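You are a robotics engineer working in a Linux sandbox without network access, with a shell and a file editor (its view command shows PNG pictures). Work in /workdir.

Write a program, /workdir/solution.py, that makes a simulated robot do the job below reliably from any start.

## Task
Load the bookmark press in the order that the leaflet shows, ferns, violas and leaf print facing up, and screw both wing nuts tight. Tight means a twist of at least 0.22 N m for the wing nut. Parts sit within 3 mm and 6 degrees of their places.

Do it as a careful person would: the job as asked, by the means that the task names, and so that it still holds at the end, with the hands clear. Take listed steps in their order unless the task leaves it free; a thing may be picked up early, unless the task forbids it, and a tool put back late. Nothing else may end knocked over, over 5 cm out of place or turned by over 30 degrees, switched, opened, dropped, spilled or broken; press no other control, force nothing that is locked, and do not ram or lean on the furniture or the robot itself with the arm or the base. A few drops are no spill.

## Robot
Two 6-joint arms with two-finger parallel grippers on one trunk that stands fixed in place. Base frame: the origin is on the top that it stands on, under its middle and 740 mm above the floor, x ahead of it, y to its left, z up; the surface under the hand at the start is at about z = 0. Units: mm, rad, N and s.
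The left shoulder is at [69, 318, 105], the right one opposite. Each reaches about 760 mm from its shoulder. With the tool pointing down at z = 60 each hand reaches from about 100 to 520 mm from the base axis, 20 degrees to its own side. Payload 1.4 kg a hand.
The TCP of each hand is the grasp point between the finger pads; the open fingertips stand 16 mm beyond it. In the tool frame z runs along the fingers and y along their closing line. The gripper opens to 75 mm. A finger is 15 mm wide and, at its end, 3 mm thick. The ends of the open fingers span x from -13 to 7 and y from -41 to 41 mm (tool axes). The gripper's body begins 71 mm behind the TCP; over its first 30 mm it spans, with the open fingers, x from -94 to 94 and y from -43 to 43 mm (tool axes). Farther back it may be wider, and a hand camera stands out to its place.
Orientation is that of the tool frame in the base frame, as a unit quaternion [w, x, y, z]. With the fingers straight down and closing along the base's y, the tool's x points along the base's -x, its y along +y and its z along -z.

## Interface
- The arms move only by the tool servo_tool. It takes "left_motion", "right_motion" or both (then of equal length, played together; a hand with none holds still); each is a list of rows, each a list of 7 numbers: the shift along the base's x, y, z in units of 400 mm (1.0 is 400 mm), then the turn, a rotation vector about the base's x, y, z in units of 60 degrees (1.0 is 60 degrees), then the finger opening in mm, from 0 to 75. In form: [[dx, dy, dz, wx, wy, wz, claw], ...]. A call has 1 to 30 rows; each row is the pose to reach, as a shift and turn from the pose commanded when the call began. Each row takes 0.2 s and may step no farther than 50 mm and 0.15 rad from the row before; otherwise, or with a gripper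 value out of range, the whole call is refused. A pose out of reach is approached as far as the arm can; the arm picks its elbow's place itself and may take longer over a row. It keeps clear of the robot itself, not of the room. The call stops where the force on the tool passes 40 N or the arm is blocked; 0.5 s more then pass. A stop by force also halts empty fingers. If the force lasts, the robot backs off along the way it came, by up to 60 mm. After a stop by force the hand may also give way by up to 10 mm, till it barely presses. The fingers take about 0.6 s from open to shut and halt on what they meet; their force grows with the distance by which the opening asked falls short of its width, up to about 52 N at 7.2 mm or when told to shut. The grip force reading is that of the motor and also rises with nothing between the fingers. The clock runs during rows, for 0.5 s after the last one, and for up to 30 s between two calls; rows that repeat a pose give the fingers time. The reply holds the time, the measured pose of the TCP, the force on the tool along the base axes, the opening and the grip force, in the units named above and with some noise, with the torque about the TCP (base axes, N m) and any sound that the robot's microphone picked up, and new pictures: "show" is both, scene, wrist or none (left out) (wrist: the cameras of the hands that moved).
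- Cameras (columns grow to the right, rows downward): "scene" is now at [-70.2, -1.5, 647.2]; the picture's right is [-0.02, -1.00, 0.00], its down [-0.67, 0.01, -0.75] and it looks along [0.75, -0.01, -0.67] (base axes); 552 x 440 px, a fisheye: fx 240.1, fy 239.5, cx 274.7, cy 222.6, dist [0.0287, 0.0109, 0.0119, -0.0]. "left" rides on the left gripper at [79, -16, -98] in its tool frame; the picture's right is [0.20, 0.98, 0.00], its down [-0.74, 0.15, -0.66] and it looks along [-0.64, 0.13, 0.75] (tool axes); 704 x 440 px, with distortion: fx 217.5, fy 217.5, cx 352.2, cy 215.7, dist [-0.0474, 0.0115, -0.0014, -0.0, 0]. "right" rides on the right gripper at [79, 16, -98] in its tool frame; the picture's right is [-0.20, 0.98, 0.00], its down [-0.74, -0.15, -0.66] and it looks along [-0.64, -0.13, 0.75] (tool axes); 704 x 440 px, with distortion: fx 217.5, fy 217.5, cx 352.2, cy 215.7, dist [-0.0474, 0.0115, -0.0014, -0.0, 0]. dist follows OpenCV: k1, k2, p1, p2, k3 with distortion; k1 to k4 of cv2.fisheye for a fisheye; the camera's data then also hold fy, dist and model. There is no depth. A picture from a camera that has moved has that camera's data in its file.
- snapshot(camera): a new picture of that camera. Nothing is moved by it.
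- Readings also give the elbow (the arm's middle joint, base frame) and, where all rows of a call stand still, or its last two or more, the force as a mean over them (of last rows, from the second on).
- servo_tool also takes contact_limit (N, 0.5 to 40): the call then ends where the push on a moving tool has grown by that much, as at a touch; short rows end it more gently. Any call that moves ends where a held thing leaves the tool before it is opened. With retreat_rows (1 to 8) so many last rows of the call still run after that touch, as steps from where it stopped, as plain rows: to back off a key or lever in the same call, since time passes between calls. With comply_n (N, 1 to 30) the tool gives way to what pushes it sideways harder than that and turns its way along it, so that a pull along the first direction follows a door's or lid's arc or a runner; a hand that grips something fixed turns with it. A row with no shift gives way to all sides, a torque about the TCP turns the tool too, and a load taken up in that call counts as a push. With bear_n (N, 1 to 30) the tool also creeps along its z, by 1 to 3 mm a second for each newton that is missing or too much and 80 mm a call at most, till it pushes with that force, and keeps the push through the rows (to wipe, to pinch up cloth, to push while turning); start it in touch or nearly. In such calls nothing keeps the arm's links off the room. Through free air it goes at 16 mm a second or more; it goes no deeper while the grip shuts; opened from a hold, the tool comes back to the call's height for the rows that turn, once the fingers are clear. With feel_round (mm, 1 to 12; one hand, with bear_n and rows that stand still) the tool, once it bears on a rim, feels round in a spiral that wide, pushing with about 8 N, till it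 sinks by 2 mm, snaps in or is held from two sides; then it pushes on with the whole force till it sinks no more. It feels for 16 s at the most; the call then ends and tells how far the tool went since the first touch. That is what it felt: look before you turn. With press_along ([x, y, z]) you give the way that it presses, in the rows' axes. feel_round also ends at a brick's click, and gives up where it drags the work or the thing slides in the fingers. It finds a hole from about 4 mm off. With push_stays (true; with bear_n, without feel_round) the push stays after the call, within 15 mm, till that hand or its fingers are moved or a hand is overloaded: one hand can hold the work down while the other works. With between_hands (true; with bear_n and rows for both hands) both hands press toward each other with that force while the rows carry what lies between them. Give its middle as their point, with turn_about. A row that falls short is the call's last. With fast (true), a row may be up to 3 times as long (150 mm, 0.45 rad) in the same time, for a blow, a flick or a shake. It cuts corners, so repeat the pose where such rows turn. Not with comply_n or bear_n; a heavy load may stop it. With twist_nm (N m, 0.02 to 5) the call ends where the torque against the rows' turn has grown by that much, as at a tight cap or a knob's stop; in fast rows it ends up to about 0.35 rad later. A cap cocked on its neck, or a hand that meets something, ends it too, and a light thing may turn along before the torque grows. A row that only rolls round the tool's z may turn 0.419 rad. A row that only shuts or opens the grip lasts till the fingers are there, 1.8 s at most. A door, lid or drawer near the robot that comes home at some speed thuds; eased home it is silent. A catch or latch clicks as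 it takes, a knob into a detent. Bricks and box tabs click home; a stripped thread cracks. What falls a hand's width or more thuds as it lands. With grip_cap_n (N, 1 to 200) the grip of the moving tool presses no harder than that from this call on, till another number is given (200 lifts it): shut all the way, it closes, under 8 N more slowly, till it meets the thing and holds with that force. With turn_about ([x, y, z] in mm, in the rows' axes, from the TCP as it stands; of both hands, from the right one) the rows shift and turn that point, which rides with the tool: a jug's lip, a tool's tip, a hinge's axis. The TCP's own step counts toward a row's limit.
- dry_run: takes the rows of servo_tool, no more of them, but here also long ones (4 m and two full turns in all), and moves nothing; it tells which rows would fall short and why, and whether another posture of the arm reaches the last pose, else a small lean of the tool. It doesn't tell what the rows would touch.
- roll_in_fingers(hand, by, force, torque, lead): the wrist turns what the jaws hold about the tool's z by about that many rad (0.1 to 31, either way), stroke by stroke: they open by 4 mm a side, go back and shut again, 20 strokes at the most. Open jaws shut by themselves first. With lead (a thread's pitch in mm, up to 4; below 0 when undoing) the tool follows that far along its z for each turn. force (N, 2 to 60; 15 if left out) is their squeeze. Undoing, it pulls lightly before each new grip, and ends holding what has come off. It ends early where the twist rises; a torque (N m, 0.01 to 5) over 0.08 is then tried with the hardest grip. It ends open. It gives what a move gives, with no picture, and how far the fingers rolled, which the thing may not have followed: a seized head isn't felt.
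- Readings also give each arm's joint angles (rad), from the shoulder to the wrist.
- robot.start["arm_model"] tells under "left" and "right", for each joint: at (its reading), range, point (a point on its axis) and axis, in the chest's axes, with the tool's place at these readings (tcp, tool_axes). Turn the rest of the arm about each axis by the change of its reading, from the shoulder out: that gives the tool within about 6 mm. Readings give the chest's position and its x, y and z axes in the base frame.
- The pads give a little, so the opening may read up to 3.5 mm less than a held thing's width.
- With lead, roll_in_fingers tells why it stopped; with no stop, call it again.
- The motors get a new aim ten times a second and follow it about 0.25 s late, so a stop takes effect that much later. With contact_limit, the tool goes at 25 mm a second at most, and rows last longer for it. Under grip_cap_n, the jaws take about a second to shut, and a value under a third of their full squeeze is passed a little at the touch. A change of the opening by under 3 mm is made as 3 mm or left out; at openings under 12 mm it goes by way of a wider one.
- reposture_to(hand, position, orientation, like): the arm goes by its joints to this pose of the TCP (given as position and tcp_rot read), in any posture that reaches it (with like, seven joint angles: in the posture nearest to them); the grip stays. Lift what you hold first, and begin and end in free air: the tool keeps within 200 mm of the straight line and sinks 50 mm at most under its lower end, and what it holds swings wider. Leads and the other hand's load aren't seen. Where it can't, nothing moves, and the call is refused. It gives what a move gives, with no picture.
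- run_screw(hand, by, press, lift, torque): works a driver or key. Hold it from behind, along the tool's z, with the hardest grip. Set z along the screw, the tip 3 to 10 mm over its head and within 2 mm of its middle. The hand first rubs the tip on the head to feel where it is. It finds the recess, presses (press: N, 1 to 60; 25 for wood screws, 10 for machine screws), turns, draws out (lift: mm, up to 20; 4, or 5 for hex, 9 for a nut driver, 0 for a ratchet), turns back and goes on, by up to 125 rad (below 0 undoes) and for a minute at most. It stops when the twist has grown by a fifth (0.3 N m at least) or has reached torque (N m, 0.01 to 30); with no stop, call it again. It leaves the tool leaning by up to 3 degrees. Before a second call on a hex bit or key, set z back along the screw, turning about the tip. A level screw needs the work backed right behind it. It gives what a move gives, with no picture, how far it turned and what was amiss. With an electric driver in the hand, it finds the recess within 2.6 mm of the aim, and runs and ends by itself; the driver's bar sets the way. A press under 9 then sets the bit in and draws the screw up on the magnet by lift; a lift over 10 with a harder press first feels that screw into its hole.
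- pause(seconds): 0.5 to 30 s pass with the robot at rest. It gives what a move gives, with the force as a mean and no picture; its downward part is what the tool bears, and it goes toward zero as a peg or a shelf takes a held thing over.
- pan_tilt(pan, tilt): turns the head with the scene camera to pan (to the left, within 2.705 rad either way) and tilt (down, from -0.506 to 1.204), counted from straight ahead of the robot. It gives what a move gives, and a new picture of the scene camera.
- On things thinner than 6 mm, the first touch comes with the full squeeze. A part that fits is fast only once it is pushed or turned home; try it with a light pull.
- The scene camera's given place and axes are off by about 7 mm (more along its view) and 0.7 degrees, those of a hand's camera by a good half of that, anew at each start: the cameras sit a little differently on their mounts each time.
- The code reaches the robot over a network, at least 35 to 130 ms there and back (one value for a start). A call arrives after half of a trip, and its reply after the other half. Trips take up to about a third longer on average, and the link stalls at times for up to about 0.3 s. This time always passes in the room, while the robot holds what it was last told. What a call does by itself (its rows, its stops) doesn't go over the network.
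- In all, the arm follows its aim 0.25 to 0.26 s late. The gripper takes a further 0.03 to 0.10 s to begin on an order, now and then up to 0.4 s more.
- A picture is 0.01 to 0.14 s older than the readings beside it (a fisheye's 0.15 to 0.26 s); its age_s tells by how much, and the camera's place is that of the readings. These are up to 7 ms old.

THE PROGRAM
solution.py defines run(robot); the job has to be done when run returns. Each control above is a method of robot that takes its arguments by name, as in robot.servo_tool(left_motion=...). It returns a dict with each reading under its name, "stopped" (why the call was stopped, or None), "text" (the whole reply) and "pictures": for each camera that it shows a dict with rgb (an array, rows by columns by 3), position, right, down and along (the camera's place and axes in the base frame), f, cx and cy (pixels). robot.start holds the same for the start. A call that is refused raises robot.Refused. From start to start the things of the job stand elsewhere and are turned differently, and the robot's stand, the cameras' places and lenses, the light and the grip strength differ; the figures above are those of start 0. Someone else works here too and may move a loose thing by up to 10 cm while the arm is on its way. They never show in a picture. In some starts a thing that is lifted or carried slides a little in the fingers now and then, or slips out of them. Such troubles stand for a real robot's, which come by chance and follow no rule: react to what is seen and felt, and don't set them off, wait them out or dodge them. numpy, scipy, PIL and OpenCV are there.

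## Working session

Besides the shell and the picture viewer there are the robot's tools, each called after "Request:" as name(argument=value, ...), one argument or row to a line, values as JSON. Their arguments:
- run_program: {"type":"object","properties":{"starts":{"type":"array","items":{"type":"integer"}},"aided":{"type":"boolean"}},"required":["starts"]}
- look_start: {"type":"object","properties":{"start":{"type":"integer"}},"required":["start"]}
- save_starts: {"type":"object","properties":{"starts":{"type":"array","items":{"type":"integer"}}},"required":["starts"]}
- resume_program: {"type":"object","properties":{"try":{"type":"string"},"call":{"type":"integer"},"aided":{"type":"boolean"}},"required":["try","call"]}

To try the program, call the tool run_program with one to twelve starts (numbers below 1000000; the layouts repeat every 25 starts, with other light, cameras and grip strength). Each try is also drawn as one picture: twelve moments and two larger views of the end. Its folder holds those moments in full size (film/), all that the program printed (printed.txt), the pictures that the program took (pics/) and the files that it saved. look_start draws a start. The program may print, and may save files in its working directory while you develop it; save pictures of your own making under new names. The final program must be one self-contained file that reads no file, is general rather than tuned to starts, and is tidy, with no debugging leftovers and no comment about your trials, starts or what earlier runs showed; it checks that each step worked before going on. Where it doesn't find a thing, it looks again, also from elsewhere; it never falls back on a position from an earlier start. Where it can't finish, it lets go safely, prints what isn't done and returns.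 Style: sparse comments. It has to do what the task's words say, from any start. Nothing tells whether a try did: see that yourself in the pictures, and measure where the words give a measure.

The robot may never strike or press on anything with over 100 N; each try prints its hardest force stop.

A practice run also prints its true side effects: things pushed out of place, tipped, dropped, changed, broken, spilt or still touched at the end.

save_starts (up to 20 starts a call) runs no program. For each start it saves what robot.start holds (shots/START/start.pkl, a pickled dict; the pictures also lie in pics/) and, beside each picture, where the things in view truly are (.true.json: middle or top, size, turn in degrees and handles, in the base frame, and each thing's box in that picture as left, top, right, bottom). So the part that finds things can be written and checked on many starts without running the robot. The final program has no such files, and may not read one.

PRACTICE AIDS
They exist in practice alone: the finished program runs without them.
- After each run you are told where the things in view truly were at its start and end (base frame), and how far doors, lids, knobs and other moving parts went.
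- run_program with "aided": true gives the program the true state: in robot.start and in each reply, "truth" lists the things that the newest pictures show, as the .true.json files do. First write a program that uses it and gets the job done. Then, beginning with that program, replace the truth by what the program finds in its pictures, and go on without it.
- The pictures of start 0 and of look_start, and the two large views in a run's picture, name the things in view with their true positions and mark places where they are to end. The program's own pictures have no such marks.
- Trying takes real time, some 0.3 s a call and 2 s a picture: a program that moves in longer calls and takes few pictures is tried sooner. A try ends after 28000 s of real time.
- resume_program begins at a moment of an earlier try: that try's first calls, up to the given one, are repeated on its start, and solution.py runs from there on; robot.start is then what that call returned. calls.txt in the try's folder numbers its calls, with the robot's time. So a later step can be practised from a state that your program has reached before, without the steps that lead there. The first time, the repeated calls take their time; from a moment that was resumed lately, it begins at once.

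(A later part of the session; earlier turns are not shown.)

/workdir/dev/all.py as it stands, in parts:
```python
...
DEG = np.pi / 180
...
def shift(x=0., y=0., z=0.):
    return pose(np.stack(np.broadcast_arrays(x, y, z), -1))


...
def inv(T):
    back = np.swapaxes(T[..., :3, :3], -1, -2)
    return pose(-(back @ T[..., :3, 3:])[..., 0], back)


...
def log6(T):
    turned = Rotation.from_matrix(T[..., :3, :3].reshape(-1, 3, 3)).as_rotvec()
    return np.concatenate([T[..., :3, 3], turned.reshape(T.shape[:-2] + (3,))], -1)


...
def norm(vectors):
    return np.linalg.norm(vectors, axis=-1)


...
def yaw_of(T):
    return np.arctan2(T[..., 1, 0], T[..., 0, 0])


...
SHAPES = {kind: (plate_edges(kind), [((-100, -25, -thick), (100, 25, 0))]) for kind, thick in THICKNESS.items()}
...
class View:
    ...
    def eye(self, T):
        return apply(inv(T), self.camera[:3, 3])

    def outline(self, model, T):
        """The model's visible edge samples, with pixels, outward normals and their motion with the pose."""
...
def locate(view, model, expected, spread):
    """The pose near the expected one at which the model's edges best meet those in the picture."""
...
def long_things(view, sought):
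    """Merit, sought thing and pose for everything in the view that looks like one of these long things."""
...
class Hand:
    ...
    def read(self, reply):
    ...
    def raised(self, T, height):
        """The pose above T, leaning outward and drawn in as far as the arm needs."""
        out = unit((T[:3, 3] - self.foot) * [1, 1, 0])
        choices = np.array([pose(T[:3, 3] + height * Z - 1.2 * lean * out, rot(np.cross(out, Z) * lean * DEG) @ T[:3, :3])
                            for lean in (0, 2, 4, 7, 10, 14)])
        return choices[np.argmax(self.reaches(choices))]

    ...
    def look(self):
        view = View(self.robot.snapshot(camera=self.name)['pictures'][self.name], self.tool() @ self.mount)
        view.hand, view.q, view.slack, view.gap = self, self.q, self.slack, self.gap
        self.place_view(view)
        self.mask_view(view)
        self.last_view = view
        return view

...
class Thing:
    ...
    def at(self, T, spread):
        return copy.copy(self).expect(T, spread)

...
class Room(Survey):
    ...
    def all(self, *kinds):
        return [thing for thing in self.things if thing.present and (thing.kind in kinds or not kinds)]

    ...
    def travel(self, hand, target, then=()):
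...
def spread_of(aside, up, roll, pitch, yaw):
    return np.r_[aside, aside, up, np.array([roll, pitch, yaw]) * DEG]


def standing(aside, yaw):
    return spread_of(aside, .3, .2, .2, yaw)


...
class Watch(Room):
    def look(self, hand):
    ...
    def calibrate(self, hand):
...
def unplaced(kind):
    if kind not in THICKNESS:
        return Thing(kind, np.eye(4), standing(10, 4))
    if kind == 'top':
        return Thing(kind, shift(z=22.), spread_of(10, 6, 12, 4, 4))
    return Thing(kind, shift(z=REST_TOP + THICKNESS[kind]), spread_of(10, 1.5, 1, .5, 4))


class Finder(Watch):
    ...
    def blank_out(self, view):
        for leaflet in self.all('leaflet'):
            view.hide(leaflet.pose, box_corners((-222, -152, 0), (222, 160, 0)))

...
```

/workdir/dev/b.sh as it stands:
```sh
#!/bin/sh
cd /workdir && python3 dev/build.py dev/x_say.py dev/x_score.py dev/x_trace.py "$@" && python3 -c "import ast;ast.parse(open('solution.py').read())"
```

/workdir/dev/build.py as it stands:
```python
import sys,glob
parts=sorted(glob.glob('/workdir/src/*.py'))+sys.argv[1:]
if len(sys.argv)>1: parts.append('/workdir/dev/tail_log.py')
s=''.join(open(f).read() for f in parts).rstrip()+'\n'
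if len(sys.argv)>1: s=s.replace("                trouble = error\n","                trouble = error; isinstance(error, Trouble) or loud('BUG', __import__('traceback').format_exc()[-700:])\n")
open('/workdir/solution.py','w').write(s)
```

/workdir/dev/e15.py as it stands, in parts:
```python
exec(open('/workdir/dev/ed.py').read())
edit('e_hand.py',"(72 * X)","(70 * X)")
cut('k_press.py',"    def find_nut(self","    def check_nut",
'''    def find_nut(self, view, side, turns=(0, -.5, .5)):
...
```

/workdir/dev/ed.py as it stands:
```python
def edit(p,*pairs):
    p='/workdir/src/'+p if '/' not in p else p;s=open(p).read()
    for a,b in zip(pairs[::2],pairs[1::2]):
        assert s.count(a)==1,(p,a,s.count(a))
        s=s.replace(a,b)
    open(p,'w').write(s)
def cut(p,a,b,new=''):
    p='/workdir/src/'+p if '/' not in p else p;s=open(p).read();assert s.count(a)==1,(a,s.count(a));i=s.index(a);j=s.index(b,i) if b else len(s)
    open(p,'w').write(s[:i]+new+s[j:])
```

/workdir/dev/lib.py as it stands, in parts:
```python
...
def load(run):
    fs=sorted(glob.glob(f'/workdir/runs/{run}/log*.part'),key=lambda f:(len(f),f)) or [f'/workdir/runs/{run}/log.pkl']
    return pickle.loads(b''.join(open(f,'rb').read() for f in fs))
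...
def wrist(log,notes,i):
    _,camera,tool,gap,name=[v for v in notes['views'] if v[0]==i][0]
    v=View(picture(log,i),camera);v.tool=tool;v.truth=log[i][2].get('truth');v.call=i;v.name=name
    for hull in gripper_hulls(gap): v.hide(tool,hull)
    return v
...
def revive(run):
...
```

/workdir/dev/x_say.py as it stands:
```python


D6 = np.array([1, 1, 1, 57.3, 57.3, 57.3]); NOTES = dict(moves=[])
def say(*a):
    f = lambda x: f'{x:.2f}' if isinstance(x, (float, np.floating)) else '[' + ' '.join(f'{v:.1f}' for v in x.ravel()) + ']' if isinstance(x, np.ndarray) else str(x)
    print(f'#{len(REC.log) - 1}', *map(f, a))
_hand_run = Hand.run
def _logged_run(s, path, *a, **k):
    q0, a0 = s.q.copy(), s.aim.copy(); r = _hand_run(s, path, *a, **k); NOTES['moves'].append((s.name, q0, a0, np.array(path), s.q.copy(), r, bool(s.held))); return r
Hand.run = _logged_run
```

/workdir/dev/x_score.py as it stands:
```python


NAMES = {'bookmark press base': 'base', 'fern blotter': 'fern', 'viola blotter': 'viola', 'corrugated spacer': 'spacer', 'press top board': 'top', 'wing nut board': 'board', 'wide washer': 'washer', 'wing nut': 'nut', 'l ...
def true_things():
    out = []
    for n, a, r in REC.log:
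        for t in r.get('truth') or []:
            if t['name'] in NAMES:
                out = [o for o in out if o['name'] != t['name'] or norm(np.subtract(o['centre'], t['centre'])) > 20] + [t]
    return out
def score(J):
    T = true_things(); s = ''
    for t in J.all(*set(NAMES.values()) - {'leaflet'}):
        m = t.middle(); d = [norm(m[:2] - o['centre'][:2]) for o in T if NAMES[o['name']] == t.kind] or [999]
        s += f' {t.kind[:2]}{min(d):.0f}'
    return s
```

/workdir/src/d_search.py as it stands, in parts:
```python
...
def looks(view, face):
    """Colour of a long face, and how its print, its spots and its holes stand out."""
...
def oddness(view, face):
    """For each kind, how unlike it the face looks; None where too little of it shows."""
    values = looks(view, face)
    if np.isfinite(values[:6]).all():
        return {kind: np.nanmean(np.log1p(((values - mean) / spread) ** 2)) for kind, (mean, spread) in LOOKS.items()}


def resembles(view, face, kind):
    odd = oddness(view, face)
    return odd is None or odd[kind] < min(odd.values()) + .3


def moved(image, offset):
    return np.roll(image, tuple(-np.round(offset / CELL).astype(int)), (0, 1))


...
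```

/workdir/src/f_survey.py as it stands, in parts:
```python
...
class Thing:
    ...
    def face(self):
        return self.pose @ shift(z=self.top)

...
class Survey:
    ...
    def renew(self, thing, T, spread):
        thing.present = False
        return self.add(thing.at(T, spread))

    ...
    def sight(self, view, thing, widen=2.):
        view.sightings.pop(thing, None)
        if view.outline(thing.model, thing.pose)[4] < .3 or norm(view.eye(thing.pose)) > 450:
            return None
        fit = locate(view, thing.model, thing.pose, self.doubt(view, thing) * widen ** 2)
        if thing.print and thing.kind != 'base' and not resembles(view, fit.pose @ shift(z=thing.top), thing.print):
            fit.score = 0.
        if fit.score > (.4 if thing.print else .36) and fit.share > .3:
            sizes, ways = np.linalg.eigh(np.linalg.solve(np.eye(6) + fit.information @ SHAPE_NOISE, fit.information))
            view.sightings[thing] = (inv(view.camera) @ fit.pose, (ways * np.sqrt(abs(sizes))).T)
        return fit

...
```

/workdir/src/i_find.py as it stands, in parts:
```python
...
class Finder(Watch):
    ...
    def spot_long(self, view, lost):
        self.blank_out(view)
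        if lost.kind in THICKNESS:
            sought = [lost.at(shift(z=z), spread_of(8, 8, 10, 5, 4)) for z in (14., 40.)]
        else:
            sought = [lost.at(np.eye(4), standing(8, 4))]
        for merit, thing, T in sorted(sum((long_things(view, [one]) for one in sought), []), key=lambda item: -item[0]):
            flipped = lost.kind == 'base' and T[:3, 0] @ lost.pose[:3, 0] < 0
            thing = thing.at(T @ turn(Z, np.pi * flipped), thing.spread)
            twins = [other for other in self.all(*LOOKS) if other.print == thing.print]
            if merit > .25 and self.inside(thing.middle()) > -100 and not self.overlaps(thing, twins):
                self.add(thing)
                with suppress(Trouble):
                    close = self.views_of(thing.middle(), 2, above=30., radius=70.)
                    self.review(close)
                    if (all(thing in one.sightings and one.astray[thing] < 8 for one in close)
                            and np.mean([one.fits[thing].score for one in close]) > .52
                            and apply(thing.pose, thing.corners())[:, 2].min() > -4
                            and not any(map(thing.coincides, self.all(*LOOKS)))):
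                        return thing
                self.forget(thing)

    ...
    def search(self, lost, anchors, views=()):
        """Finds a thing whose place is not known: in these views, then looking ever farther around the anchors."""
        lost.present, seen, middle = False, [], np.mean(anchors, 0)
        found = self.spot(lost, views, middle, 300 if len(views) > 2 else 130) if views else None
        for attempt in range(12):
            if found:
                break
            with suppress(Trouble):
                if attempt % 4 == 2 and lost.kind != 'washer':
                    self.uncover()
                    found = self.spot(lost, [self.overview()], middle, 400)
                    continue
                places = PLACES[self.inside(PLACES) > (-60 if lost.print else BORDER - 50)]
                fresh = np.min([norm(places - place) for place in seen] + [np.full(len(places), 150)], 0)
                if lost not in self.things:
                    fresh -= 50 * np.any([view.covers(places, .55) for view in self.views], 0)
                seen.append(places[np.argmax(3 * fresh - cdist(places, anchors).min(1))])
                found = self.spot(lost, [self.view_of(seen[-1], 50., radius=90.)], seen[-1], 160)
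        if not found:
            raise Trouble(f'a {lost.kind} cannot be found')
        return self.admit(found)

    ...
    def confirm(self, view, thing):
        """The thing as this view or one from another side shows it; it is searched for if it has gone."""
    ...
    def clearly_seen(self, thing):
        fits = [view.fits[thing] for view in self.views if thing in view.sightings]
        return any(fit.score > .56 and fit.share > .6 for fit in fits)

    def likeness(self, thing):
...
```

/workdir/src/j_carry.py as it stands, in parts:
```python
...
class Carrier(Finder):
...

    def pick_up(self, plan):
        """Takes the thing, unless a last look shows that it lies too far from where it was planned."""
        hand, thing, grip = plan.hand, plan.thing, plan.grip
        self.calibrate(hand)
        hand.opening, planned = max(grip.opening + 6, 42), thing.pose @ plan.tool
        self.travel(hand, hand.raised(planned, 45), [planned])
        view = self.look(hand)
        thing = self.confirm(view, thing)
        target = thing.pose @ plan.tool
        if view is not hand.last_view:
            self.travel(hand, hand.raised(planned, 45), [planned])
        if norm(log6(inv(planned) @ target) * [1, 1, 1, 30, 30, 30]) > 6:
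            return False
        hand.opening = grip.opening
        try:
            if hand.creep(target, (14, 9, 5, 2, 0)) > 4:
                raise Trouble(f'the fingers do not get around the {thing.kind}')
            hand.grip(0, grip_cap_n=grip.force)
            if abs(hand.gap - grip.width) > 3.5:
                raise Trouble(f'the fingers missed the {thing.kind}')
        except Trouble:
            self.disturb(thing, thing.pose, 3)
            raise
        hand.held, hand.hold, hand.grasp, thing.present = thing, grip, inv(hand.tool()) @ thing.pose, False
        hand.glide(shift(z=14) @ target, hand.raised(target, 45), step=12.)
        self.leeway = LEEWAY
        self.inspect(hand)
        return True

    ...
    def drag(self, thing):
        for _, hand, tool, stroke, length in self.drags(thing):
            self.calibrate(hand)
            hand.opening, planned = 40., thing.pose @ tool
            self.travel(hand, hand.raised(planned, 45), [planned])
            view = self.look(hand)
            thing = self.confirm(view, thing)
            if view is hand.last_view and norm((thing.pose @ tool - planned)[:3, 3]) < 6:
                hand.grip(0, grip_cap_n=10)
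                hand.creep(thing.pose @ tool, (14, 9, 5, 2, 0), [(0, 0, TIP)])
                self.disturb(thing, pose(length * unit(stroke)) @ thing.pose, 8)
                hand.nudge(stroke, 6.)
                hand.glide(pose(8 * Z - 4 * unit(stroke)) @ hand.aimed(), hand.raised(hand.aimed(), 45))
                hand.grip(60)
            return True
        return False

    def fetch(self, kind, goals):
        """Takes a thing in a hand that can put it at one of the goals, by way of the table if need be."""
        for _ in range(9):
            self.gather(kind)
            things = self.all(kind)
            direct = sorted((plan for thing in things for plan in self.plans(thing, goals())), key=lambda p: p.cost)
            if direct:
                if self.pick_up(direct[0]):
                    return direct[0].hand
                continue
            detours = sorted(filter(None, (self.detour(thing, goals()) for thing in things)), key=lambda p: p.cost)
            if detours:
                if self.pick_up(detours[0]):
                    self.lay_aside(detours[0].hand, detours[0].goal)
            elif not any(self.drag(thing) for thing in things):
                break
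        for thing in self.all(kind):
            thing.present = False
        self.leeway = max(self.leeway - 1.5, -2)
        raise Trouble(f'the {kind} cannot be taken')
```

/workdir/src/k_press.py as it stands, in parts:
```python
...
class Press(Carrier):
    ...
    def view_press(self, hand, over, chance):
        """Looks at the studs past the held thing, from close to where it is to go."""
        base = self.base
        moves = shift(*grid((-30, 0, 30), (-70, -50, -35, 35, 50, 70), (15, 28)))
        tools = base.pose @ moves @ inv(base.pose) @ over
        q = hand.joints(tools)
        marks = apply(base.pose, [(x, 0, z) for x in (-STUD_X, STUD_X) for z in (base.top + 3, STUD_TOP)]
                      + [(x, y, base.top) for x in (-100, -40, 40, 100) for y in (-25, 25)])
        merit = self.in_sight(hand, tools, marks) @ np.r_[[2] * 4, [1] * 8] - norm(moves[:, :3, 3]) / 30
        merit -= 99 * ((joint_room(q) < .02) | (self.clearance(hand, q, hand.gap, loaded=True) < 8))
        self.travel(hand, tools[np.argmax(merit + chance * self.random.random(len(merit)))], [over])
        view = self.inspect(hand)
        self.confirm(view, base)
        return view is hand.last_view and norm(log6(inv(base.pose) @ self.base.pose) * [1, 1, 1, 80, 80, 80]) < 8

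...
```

```bash
cd /workdir/dev && sed -n 75,125p ../src/d_search.py; cat > t.py <<'E'
from lib import *
log,notes=load('051_start223')
T=[T for k,T,p,top in notes['things'] if k=='spacer' and T[0,3]>600][-3]
print(T[:3,3])
for c,*_ in notes['views']:
  if 142<c<345:
    v=wrist(log,notes,c)
    if v.outline(SHAPES['spacer'][0],T)[4]<.3: 
        if c>193: print(c,'-',v.name)
        continue
    f=locate(v,SHAPES['spacer'][0],T,standing(3,1));o=oddness(v,f.pose)
    if c<152 or c>193: print(c,round(f.score,2),round(f.share,2),round(norm(v.eye(T))),looks(v,f.pose),o and np.array(list(o.values())))
print([ (i,n) for i,(n,a,r) in enumerate(log) if 193<i<335 and n=='pan_tilt'])
E
python3 t.py
```

```text
    return sum(moved(image, way * step) for step in steps) / len(steps)


def rectangles(view, z, count=30):
    """Level frames at this height where edges form a plate's outline, the clearest first."""
    where = view.project(np.eye(4), on_plane(TABLE, z))
    fine = norm(np.gradient(where, axis=0))[..., None] > 2.2
    field = edge_field(np.where(fine, sample(view.rgb(1.3), where), sample(view.rgb(0), where)), .8, .02)
    shown = cv2.erode(view.covers(on_plane(TABLE, z)).astype(np.float32), np.ones((5, 5)))
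    best, yaws = np.zeros(shown.shape), np.zeros(shown.shape)
    for yaw in np.arange(0, 180, 3.6) * DEG:
        along, across = rot(yaw * Z)[:2, :2].T
        edge = blur(field[..., :2] @ np.float32([np.cos(2 * yaw), -np.sin(2 * yaw)]), .7)
        long = smear(.15 * (1 - shown) + edge * shown, along, 93).clip(0) ** .5
        short = smear(.15 * (1 - shown) - edge * shown, across, 18).clip(0) ** .5
        ends = sum(np.maximum(moved(short, along * side * 95), moved(short, along * side * 101)) for side in (1, -1))
        for half, weight in ((19, .85), (25, 1), (30, .85)):
            merit = moved(long, across * half) * moved(long, -across * half) * ends * weight
            yaws[merit > best], best = yaw, np.maximum(best, merit)
    best *= shown
    peaks = np.argwhere((best >= cv2.dilate(best, np.ones((7, 7)))) & (best > .1))
    return [level(*TABLE[i, j], z, yaws[i, j]) for i, j in peaks[np.argsort(-best[tuple(peaks.T)])[:count]]]


def long_things(view, sought):
    """Merit, sought thing and pose for everything in the view that looks like one of these long things."""
    found, eye = [], view.camera[:3, 3]
    for frame in rectangles(view, np.mean([thing.face()[2, 3] for thing in sought])):
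        rough = oddness(view, frame)
        for thing in sought:
            if rough is None or rough[thing.print] > min(rough.values()) + .6:
                continue
            place = eye + (frame[:3, 3] - eye) * (thing.face()[2, 3] - eye[2]) / (frame[2, 3] - eye[2])
            fit = locate(view, thing.model, level(*place[:2], thing.pose[2, 3], yaw_of(frame)), thing.spread)
            odd = oddness(view, fit.pose @ shift(z=thing.top))
            if odd and odd[thing.print] < min(odd.values()) + .05:
                merit = fit.score * min(1, fit.share + .15) - .25 * odd[thing.print]
                if thing.kind == 'board':
                    merit += np.clip(washer_merit([view], fit.pose @ WASHER_SEATS).mean() - .08, -.15, .15)
                found.append((merit, thing, fit.pose))
    return found


def find_leaflet(view):
    """The fit of the bright leaning sheet, which faces the robot's side of the table."""
    rows = leaflet_edges(0 * Z)[1::3]
    places = on_plane(grid(np.arange(300, 720, 10.), np.arange(-560, 561, 10.)).T, 0)
    light, found = tones(view.rgb()) @ np.float32([1, 0, 1]), []
    for yaw in np.arange(-165, -14, 3.) * DEG:
        poses = pose(places) @ turn(Z, yaw) @ LEAFLET_LEAN
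        inner, outer = (view.project(poses, rows[:, :3] + side * 9 * rows[:, 6:9]) for side in (-1, 1))
[615.96 536.95  21.01]
145 0.84 0.6 167 [-1.3   0.28 -0.38 -0.42  0.06 -0.1  -2.   -1.62] [2.23 2.43 2.42 2.03 2.28 2.82]
147 0.7 0.95 261 [-0.86  0.24 -0.29 -0.11  0.01 -0.02 -2.42 -0.66] [2.33 2.32 1.11 1.84 1.17 1.79]
149 0.84 0.6 168 [-1.28  0.28 -0.38 -0.39  0.06 -0.09 -1.94 -1.63] [2.25 2.36 2.36 1.92 2.23 2.75]
151 0.67 0.91 230 [-0.77  0.21 -0.27  0.07 -0.01  0.01 -2.23 -0.94] [2.31 2.4  0.99 2.06 1.14 1.64]
195 - left
197 0.65 0.4 445 [  nan   nan   nan   nan   nan   nan   nan -1.13] None
199 - left
201 0.44 0.75 531 [  nan   nan   nan   nan   nan   nan   nan -0.46] None
203 0.65 0.74 320 [-0.22  0.13 -0.14 -0.01  0.01 -0.01 -3.18 -0.89] [2.18 2.2  0.19 1.48 0.89 1.42]
205 0.59 0.7 268 [-0.26  0.15 -0.18 -0.    0.   -0.   -3.13 -0.76] [2.23 2.25 0.31 1.67 0.89 1.42]
207 0.6 0.55 456 [-0.15  0.16 -0.16 -0.01  0.01 -0.01 -3.11 -0.67] [2.18 2.22 0.26 1.54 0.82 1.46]
209 - left
211 0.69 0.58 302 [ 0.22  0.07 -0.08 -0.    0.   -0.01 -3.11 -1.03] [1.92 1.96 0.14 1.18 1.1  1.29]
213 0.67 0.57 314 [-0.22  0.14 -0.18 -0.01  0.   -0.01 -3.18 -1.92] [2.41 2.42 0.5  1.78 1.08 1.67]
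215 - left
217 0.61 0.62 456 [-0.23  0.14 -0.13 -0.    0.01 -0.01 -3.19 -0.77] [2.18 2.21 0.18 1.49 0.84 1.38]
223 0.65 0.66 416 [ 0.12  0.07 -0.09 -0.01  0.01 -0.02 -3.14 -0.74] [1.94 1.98 0.12 1.11 0.99 1.24]
225 - left
228 - left
230 0.71 0.94 262 [-0.28  0.16 -0.18  0.01  0.   -0.   -3.14 -0.94] [2.26 2.28 0.35 1.7  0.93 1.49]
232 0.63 0.92 297 [-0.19  0.14 -0.15  0.    0.   -0.01 -3.1  -0.81] [2.17 2.21 0.19 1.53 0.85 1.41]
234 - left
236 0.61 1.0 498 [-0.21  0.16 -0.16 -0.01  0.01 -0.02 -3.13 -0.6 ] [2.22 2.25 0.34 1.56 0.78 1.45]
238 0.71 1.0 257 [ 0.09  0.08 -0.1  -0.    0.   -0.   -3.15 -1.38] [2.06 2.1  0.17 1.29 1.16 1.39]
240 0.72 0.74 305 [-0.25  0.15 -0.19 -0.01  0.   -0.01 -3.17 -1.62] [2.38 2.39 0.5  1.79 1.04 1.65]
242 0.82 0.78 277 [-0.6   0.17 -0.2   0.02  0.    0.   -2.82 -1.34] [2.38 2.41 0.6  1.9  0.92 1.6 ]
244 0.73 0.53 237 [-0.66  0.21 -0.22  0.17 -0.02  0.01 -2.97 -1.11] [2.46 2.55 0.98 2.15 1.05 1.8 ]
246 0.72 0.9 296 [-0.28  0.16 -0.19 -0.01  0.   -0.01 -3.17 -1.37] [2.33 2.35 0.45 1.73 0.99 1.61]
248 0.72 0.91 288 [-0.03  0.09 -0.11 -0.    0.   -0.01 -3.15 -1.08] [2.06 2.1  0.08 1.28 1.05 1.34]
250 0.58 0.38 328 [-0.22  0.12 -0.13 -0.01  0.01 -0.02 -3.19   nan] [2.46 2.5  0.18 1.62 0.62 1.03]
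252 0.66 0.62 229 [ 0.21  0.06 -0.08 -0.    0.   -0.   -3.12 -1.22] [1.95 1.99 0.2  1.21 1.15 1.3 ]
254 0.73 0.68 275 [ 0.09  0.07 -0.1   0.01  0.   -0.   -3.08 -1.6 ] [2.09 2.13 0.23 1.33 1.17 1.37]
256 0.67 0.95 241 [-0.74  0.21 -0.24 -0.04  0.01 -0.   -2.34 -0.73] [2.27 2.3  0.83 1.89 1.08 1.54]
258 0.67 0.74 325 [-0.08  0.1  -0.1  -0.01  0.01 -0.01 -3.26 -0.79] [2.06 2.1  0.08 1.25 0.93 1.29]
260 0.75 0.82 337 [-0.79  0.17 -0.19 -0.01  0.01 -0.     nan -0.78] [2.41 2.31 0.63 1.48 0.95 1.46]
262 0.71 0.4 214 [  nan   nan   nan   nan   nan   nan   nan -1.49] None
264 0.67 0.66 334 [-0.13  0.12 -0.17 -0.    0.   -0.01 -3.14 -0.49] [2.19 2.21 0.22 1.57 0.92 1.3 ]
266 0.66 0.91 332 [-0.07  0.09 -0.1  -0.01  0.01 -0.01 -3.15 -0.65] [2.05 2.09 0.07 1.25 0.91 1.23]
268 - left
274 - left
276 - left
278 0.63 0.64 376 [-0.21  0.13 -0.14 -0.01  0.01 -0.02 -3.14 -0.69] [2.16 2.2  0.2  1.41 0.79 1.39]
280 - left
283 0.35 1.0 761 [ 0.29  0.02 -0.01  0.06 -0.   -0.   -3.15 -0.01] [1.91 1.97 0.62 1.51 0.89 0.62]
285 0.39 1.0 772 [ 0.22  0.04 -0.07  0.03  0.01 -0.02 -3.33 -0.23] [1.99 2.03 0.39 1.24 0.93 0.93]
288 - right
291 - right
293 - right
295 0.24 0.47 702 [ 0.09  0.05 -0.05  0.05  0.01 -0.01 -2.99 -0.03] [2.01 2.08 0.39 1.34 0.7  0.63]
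297 0.61 0.54 665 [-0.08  0.09 -0.13  0.04  0.   -0.01 -3.12 -0.57] [2.11 2.16 0.11 1.39 0.87 1.26]
299 - right
301 0.54 0.35 846 [  nan   nan   nan   nan   nan   nan   nan -0.03] None
303 - right
305 0.55 0.31 412 [  nan   nan   nan   nan   nan   nan   nan -0.38] None
307 0.69 0.32 409 [  nan   nan   nan   nan   nan   nan   nan -1.08] None
309 0.65 0.37 408 [  nan   nan   nan   nan   nan   nan   nan -1.45] None
311 - left
313 - left
315 0.67 0.85 329 [-0.1   0.1  -0.13 -0.    0.   -0.01 -3.14 -0.79] [2.09 2.12 0.06 1.35 0.96 1.31]
317 - left
319 0.67 0.84 347 [ 0.27  0.05 -0.07 -0.    0.   -0.01 -3.17 -0.63] [1.87 1.91 0.23 1.18 1.06 1.11]
321 - left
327 0.72 0.96 263 [-0.55  0.21 -0.22  0.06 -0.    0.01 -2.56 -1.12] [2.33 2.39 0.77 1.98 0.98 1.59]
329 0.76 0.91 234 [ 0.03  0.08 -0.11 -0.03  0.   -0.01 -3.01 -2.14] [2.2  2.23 0.32 1.43 1.22 1.49]
331 0.73 0.68 236 [-0.02  0.08 -0.13 -0.06  0.01 -0.01 -2.92 -0.85] [1.99 1.99 0.11 1.2  1.03 1.3 ]
334 0.53 0.79 242 [-0.47  0.16 -0.22 -0.04  0.    0.   -2.57 -0.62] [2.23 2.22 0.56 1.76 0.86 1.34]
338 0.8 0.47 158 [-0.12  0.09 -0.12 -0.4   0.06 -0.08 -1.58 -1.81] [1.69 1.83 1.41 0.9  1.76 1.91]
342 0.73 0.75 216 [-0.96  0.23 -0.31 -0.09  0.02 -0.03 -2.08 -1.96] [2.46 2.48 1.45 1.98 1.45 2.05]
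[(220, 'pan_tilt'), (271, 'pan_tilt'), (324, 'pan_tilt')]
```

```bash
cd /workdir/dev && sed -n 112,152p ../src/f_survey.py; cat > t.py <<'E'
from lib import *
log,notes=load('051_start223')
for k,T,p,top in notes['things']:
    if k=='spacer': print(T[:3,3],round(yaw_of(T)/DEG),T[2,:2]/DEG)
E
python3 t.py
```

```text
        return view

    def review(self, views):
        for view in views:
            view.fits = {thing: self.sight(view, thing) for thing in view.things}
        self.solve()

    def solve(self, scales=(30, 10, 4, 4)):
        for scale in scales:
            normal = block_diag(*[np.diag(ERROR_SPREAD ** -2.)] * len(self.hands), *[t.stiffness for t in self.things])
            pull = -normal @ np.concatenate([hand.errors for hand in self.hands]
                                            + [log6(inv(t.prior) @ t.pose) for t in self.things])
            for hand in self.hands:
                views = [view for view in self.views if view.hand is hand and view.sightings]
                for view, slope in zip(views, hand.camera_slopes(views) if views else ()):
                    used = np.concatenate([self.columns(item) for item in (hand, *view.sightings)])
                    rows, misses, trust = self.equations(view, slope, scale)
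                    normal[np.ix_(used, used)] += rows.T @ trust @ rows
                    pull[used] -= rows.T @ trust @ misses
            self.covariance = np.linalg.inv(normal)
            step = self.covariance @ pull
            for hand in self.hands:
                hand.errors = hand.errors + step[self.columns(hand)]
            for thing in self.things:
                thing.pose = thing.pose @ exp6(step[self.columns(thing)])
            for view in self.views:
                view.hand.place_view(view)

    @staticmethod
    def equations(view, slope, scale):
        roots, carries, misses, view.astray = [], [], [], {}
        for thing, (local, root) in view.sightings.items():
            carry, miss = root @ adjoint(inv(local)), root @ log6(inv(view.camera @ local) @ thing.pose)
            view.astray[thing] = np.sqrt(miss @ np.linalg.solve(np.eye(6) + carry @ VIEW_NOISE @ carry.T, miss))
            weight = 1 / np.hypot(1, view.astray[thing] / scale)
            roots.append(weight * root), carries.append(weight * carry), misses.append(weight * miss)
        carries = np.vstack(carries)
        trust = np.linalg.inv(np.eye(len(carries)) + carries @ VIEW_NOISE @ carries.T)
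        return np.c_[-carries @ slope, block_diag(*roots)], np.concatenate(misses), trust


[205.33 187.66  19.6 ] 149 [-0.12  0.09]
[424.   287.24  20.03] 43 [0.3  0.17]
[615.66 536.89  20.82] 130 [-0.02 -0.13]
[305.56 302.79  25.41] 143 [-0.33 -0.39]
[474.85 100.47   2.1 ] 43 [-1.79 30.04]
[498.57 443.14  31.3 ] 44 [-7.45  1.94]
[227.41 535.47  14.46] 43 [ 2.   -6.72]
[543.5  349.7   45.26] 43 [ -8.69 -14.75]
[243.61 497.45  39.88] 42 [  2.57 -10.3 ]
[656.44 335.01   6.22] 46 [ 0.19 14.9 ]
[545.36 442.07  25.77] 39 [-6.68 -1.95]
[573.89 387.2   14.21] 51 [6.37 8.78]
[619.69 651.2   55.92] 49 [  6.77 -19.49]
[562.02 416.17  36.53] 33 [-9.8  -3.18]
[523.91 380.44  55.06] 42 [-4.06 -5.63]
[473.27 511.65  20.4 ] 45 [0.14 6.69]
[450.54 500.23  41.93] 41 [-3.45 -0.47]
[666.59 366.84  10.96] 48 [1.86 0.31]
[527.33 360.52  50.88] 58 [ 5.45 -9.67]
[713.89 293.33  45.56] 47 [ 0.75 28.78]
[ 325.82 -149.87   54.47] 43 [-1.35 24.85]
[753.25 280.78  35.21] 40 [-3.02  7.21]
[727.84 265.32  39.03] 48 [2.02 8.21]
[579.31 351.53  48.49] 43 [ -1.9 -23.3]
[401.93 331.57  11.64] 44 [-1.27  9.25]
[626.65 555.32  -5.02] 130 [ 0.09 32.4 ]
[615.96 536.95  21.01] 130 [-0.    0.11]
[615.86 536.88  20.98] 130 [ 0.04 -0.11]
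[615.7  537.09  20.54] 130 [-0.14 -0.23]
[552.96 490.41  20.13] 130 [0.1  0.14]
[306.05 301.07  34.11] -37 [0.13 0.14]
```

```bash
cd /workdir/dev && sed -n 48,90p ../src/b_models.py; cat > t.py <<'E'
from lib import *
J,log,notes=revive('051_start223')
lost=unplaced('spacer')
sought=[lost.at(shift(z=z), spread_of(8, 8, 10, 5, 4)) for z in (14., 40.)]
for c in (195,197,205,209,211,215,230,238,246,250,258,266,303,315,319):
    v=wrist(log,notes,c);J.blank_out(v);t=time.time()
    r=sorted(sum((long_things(v,[o]) for o in sought),[]),key=lambda i:-i[0])
    print(c,v.camera[:3,3].round(),round(time.time()-t,1),*[f"{m:.2f}({T[0,3]:.0f},{T[1,3]:.0f},{T[2,3]:.0f})h{looks(v,T)[7]:.2f}" for m,_,T in r if m>.25])
E
python3 t.py
```

```text
    return rows


def cylinder_sides(centre, radius, low, high, eye, count, **kind):
    toward = (eye - centre) * [1, 1, 0]
    if norm(toward) < radius + 6:
        return []
    back = radius / norm(toward)
    normals = [back * unit(toward) + side * np.sqrt(1 - back ** 2) * np.cross(Z, unit(toward)) for side in (1, -1)]
    return [segment(centre + radius * n + low * Z, centre + radius * n + high * Z, n, count, **kind) for n in normals]


def far_half(rows, eye, share=0.):
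    return rows[(rows[:, 6:9] * unit(eye - rows[:, :3])).sum(1) < share]


def leaf_edges(height, eye):
    rows = []
    for offset, x, y in itertools.product((0, 18), (1, -1), (1, -1)) if norm(eye) < 400 else ():
        corners = np.insert((LEAF + [offset, 0]) * [x, y], 2, height, 1)
        along = unit(np.diff(corners, axis=0))
        rows.append(edge_rows((corners[1:] + corners[:-1]) / 2, along, x * y * np.cross(Z, along), darker=1.))
    return rows


def plate_edges(kind):
    def edges(eye):
        holes = [ring(side * STUD_X * X, HOLE_RADIUS, 16, darker=.6, weight=1.3) for side in (1, -1)]
        return np.vstack(slab_edges(PLATE, 0, -THICKNESS[kind], eye) + holes + leaf_edges(0, eye) * (kind == 'top'))
    return edges


def stud_edges(side, low, eye):
    centre = side * STUD_X * X
    count = int(np.clip((STUD_TOP - low) / 3, 6, 12))
    return cylinder_sides(centre, STUD_RADIUS - .2, low + 1, STUD_TOP - 1, eye, count, weight=1.3) + [
        far_half(ring(centre + (STUD_TOP - .3) * Z, STUD_RADIUS - .3, 16, weight=1.3), eye, .1)]


def press_edges(height, face='base', washers=(), nuts=()):
    def edges(eye):
        slab, marks = slab_edges(PLATE, height - .3, 0, eye, darker=.6 * (face == 'base')), []
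        slab = np.vstack(slab + leaf_edges(height, eye) * (face == 'top'))
195 [204. 250. 216.] 2.4 0.38(481,93,-1)h0.00
197 [387. 191. 183.] 2.9 0.37(637,435,-6)h0.15 0.27(794,358,39)h-0.01 0.26(724,237,38)h-0.19
205 [588. 352. 213.] 2.9 0.44(616,543,15)h-0.78 0.36(448,617,37)h-0.01 0.34(619,514,38)h-0.67 0.27(693,634,55)h-0.05 0.27(710,662,45)h-0.04
209 [219. 539. 237.] 2.8 0.35(421,338,2)hnan 0.32(392,355,28)hnan 0.31(419,358,15)hnan 0.29(401,373,34)hnan 0.29(439,357,2)h-0.08 0.28(397,336,14)h0.04 0.26(375,387,57)hnan 0.25(431,369,14)h-0.08 0.25(370,350,38)h0.04
211 [423. 377. 190.] 2.8 0.40(591,526,38)h-1.09 0.30(703,527,46)h-0.55 0.27(556,450,20)h-0.02 0.26(576,406,30)h-0.06
215 [258. 371. 184.] 3.0
230 [581. 342. 193.] 3.2 0.62(616,539,19)h-0.93 0.62(615,536,23)h-1.00 0.37(156,603,48)h0.01 0.36(704,654,42)h-0.05 0.31(186,636,47)h-0.00 0.28(165,615,47)h-0.11 0.26(662,629,28)h-0.26
238 [449. 442. 192.] 3.0 0.67(616,537,20)h-1.41 0.50(607,525,33)h-0.73 0.34(694,534,53)h-0.61 0.28(724,664,30)h0.03 0.27(702,645,41)h-0.02 0.27(721,563,56)h-0.07 0.26(636,634,58)h-0.08 0.26(648,644,54)h-0.15
246 [548. 314. 204.] 3.1 0.62(617,538,19)h-1.36 0.59(614,534,24)h-1.37 0.33(706,655,44)h-0.09 0.32(234,647,-13)h-0.01 0.32(681,621,51)h-0.02 0.30(657,617,35)h-0.15 0.29(643,589,45)h-0.17 0.29(639,589,45)h-0.20 0.26(531,498,-2)h0.01
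250 [441. 310. 182.] 3.0 0.31(547,440,34)h0.04 0.29(559,452,12)h0.03 0.27(736,427,9)h0.08 0.26(718,422,23)h0.09 0.26(696,418,40)h0.07 0.26(726,432,22)h0.09
258 [352. 434. 180.] 2.8 0.60(696,786,67)h0.01 0.40(693,290,-7)h-0.01 0.29(627,249,3)h0.01 0.27(678,264,-12)h-0.01 0.25(449,291,-5)h-0.15
266 [399. 345. 183.] 2.6 0.64(616,537,21)h-0.66 0.40(581,524,26)h0.03 0.29(638,622,50)h-0.07 0.29(659,657,49)h0.09
303 [299. -61. 203.] 2.5
315 [474. 289. 185.] 3.1 0.69(617,537,20)h-0.82 0.37(625,424,-0)h-0.16 0.32(708,506,49)h-0.41 0.29(693,379,17)h0.24 0.29(447,810,6)h0.01 0.26(737,531,31)h-0.45
319 [322. 438. 177.] 2.5 0.32(711,581,47)h-0.05 0.28(727,538,31)h-0.35 0.27(683,529,48)h-0.33
```

```bash
cd /workdir && python3 - <<'E'
exec(open('dev/ed.py').read())
cut('j_carry.py','    def pick_up(self, plan):','        try:\n            if hand.creep','''    def hover(self, hand, thing, tool, opening):
        """Goes over this tool pose in the thing's frame; returns the thing as seen from there, unless it has moved."""
        self.calibrate(hand)
        hand.opening, planned = opening, thing.pose @ tool
        self.travel(hand, hand.raised(planned, 45), [planned])
        view = self.look(hand)
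        thing = self.confirm(view, thing)
        if norm(log6(inv(planned) @ thing.pose @ tool) * [1, 1, 1, 30, 30, 30]) > 6:
            return None
        if view is not self.views[-1]:
            self.travel(hand, hand.raised(planned, 45), [planned])
        return thing

    def pick_up(self, plan):
        """Takes the thing, unless a last look shows that it lies too far from where it was planned."""
        hand, grip = plan.hand, plan.grip
        thing = self.hover(hand, plan.thing, plan.tool, max(grip.opening + 6, 42))
        if not thing:
            return False
        hand.opening, target = grip.opening, thing.pose @ plan.tool
''')
cut('j_carry.py','''            self.calibrate(hand)
            hand.opening, planned = 40.''','                hand.grip(0, grip_cap_n=10)','''            thing = self.hover(hand, thing, tool, 40.)
            if thing:
''')
edit('j_carry.py','''        for thing in self.all(kind):
            thing.present = False
        self.leeway''','''        for thing in self.all(kind):
            self.renew(thing, thing.pose, thing.spread).present = False
        self.leeway''')
edit('k_press.py','return view is hand.last_view and','return view is self.views[-1] and')
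edit('d_search.py','''def resembles(view, face, kind):
    odd = oddness(view, face)
    return odd is None or odd[kind] < min(odd.values()) + .3
''','''def resembles(view, face, kind, lenience=0.):
    """Tells whether no other kind fits clearly better; with lenience, a face that shadows disfigure passes."""
    odd = oddness(view, face)
    return odd is None or odd[kind] < min(odd.values()) * (1 + lenience) + .3
''','''                found.append((merit, thing, fit.pose))
''','''                if thing.kind == 'spacer' and norm(view.eye(fit.pose)) < 600 and not abs(looks(view, fit.pose)[7]) > .15:
                    merit -= .15  # the table's planks look much the same, but have no holes
                found.append((merit, thing, fit.pose))
''')
edit('f_survey.py','''        if thing.print and thing.kind != 'base' and not resembles(view, fit.pose @ shift(z=thing.top), thing.print):
''','''        if thing.print and thing.kind != 'base' and not resembles(view, fit.pose @ shift(z=thing.top), thing.print, .4):
''')
edit('i_find.py','''        fits = [view.fits[thing] for view in self.views if thing in view.sightings]
        return any(fit.score > .56 and fit.share > .6 for fit in fits)
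''','''        return any(view.fits[thing].score > .56 and view.fits[thing].share > .6
                   and resembles(view, thing.face(), thing.print) for view in self.views if thing in view.sightings)
''','''                            and np.mean([one.fits[thing].score for one in close]) > .52
''','''                            and np.mean([one.fits[thing].score for one in close]) > .52
                            and any(resembles(one, thing.face(), thing.print) for one in close)
''','''seen.append(places[np.argmax(3 * fresh - cdist(places, anchors).min(1))])''','''seen.append(places[np.argmax(3 * fresh - cdist(places, anchors[:1 + len(seen)]).min(1))])''')
E
grep -n "last_view" src/*.py; grep -n "def eye" -A3 src/c_vision.py
```

```text
src/e_hand.py:167:        self.last_view = view
src/h_watch.py:46:        shown = hand.last_view.shows(hand.last_view.pixels(local))
97:    def eye(self, T):
98-        return apply(inv(T), self.camera[:3, 3])
99-
100-    def outline(self, model, T):
```

```bash
cd /workdir && dev/b.sh && rm -rf runs/04[0-2]* && df -h . | tail -1
```

```text
/dev/vda        252G  5.4G   76G   7% /
```

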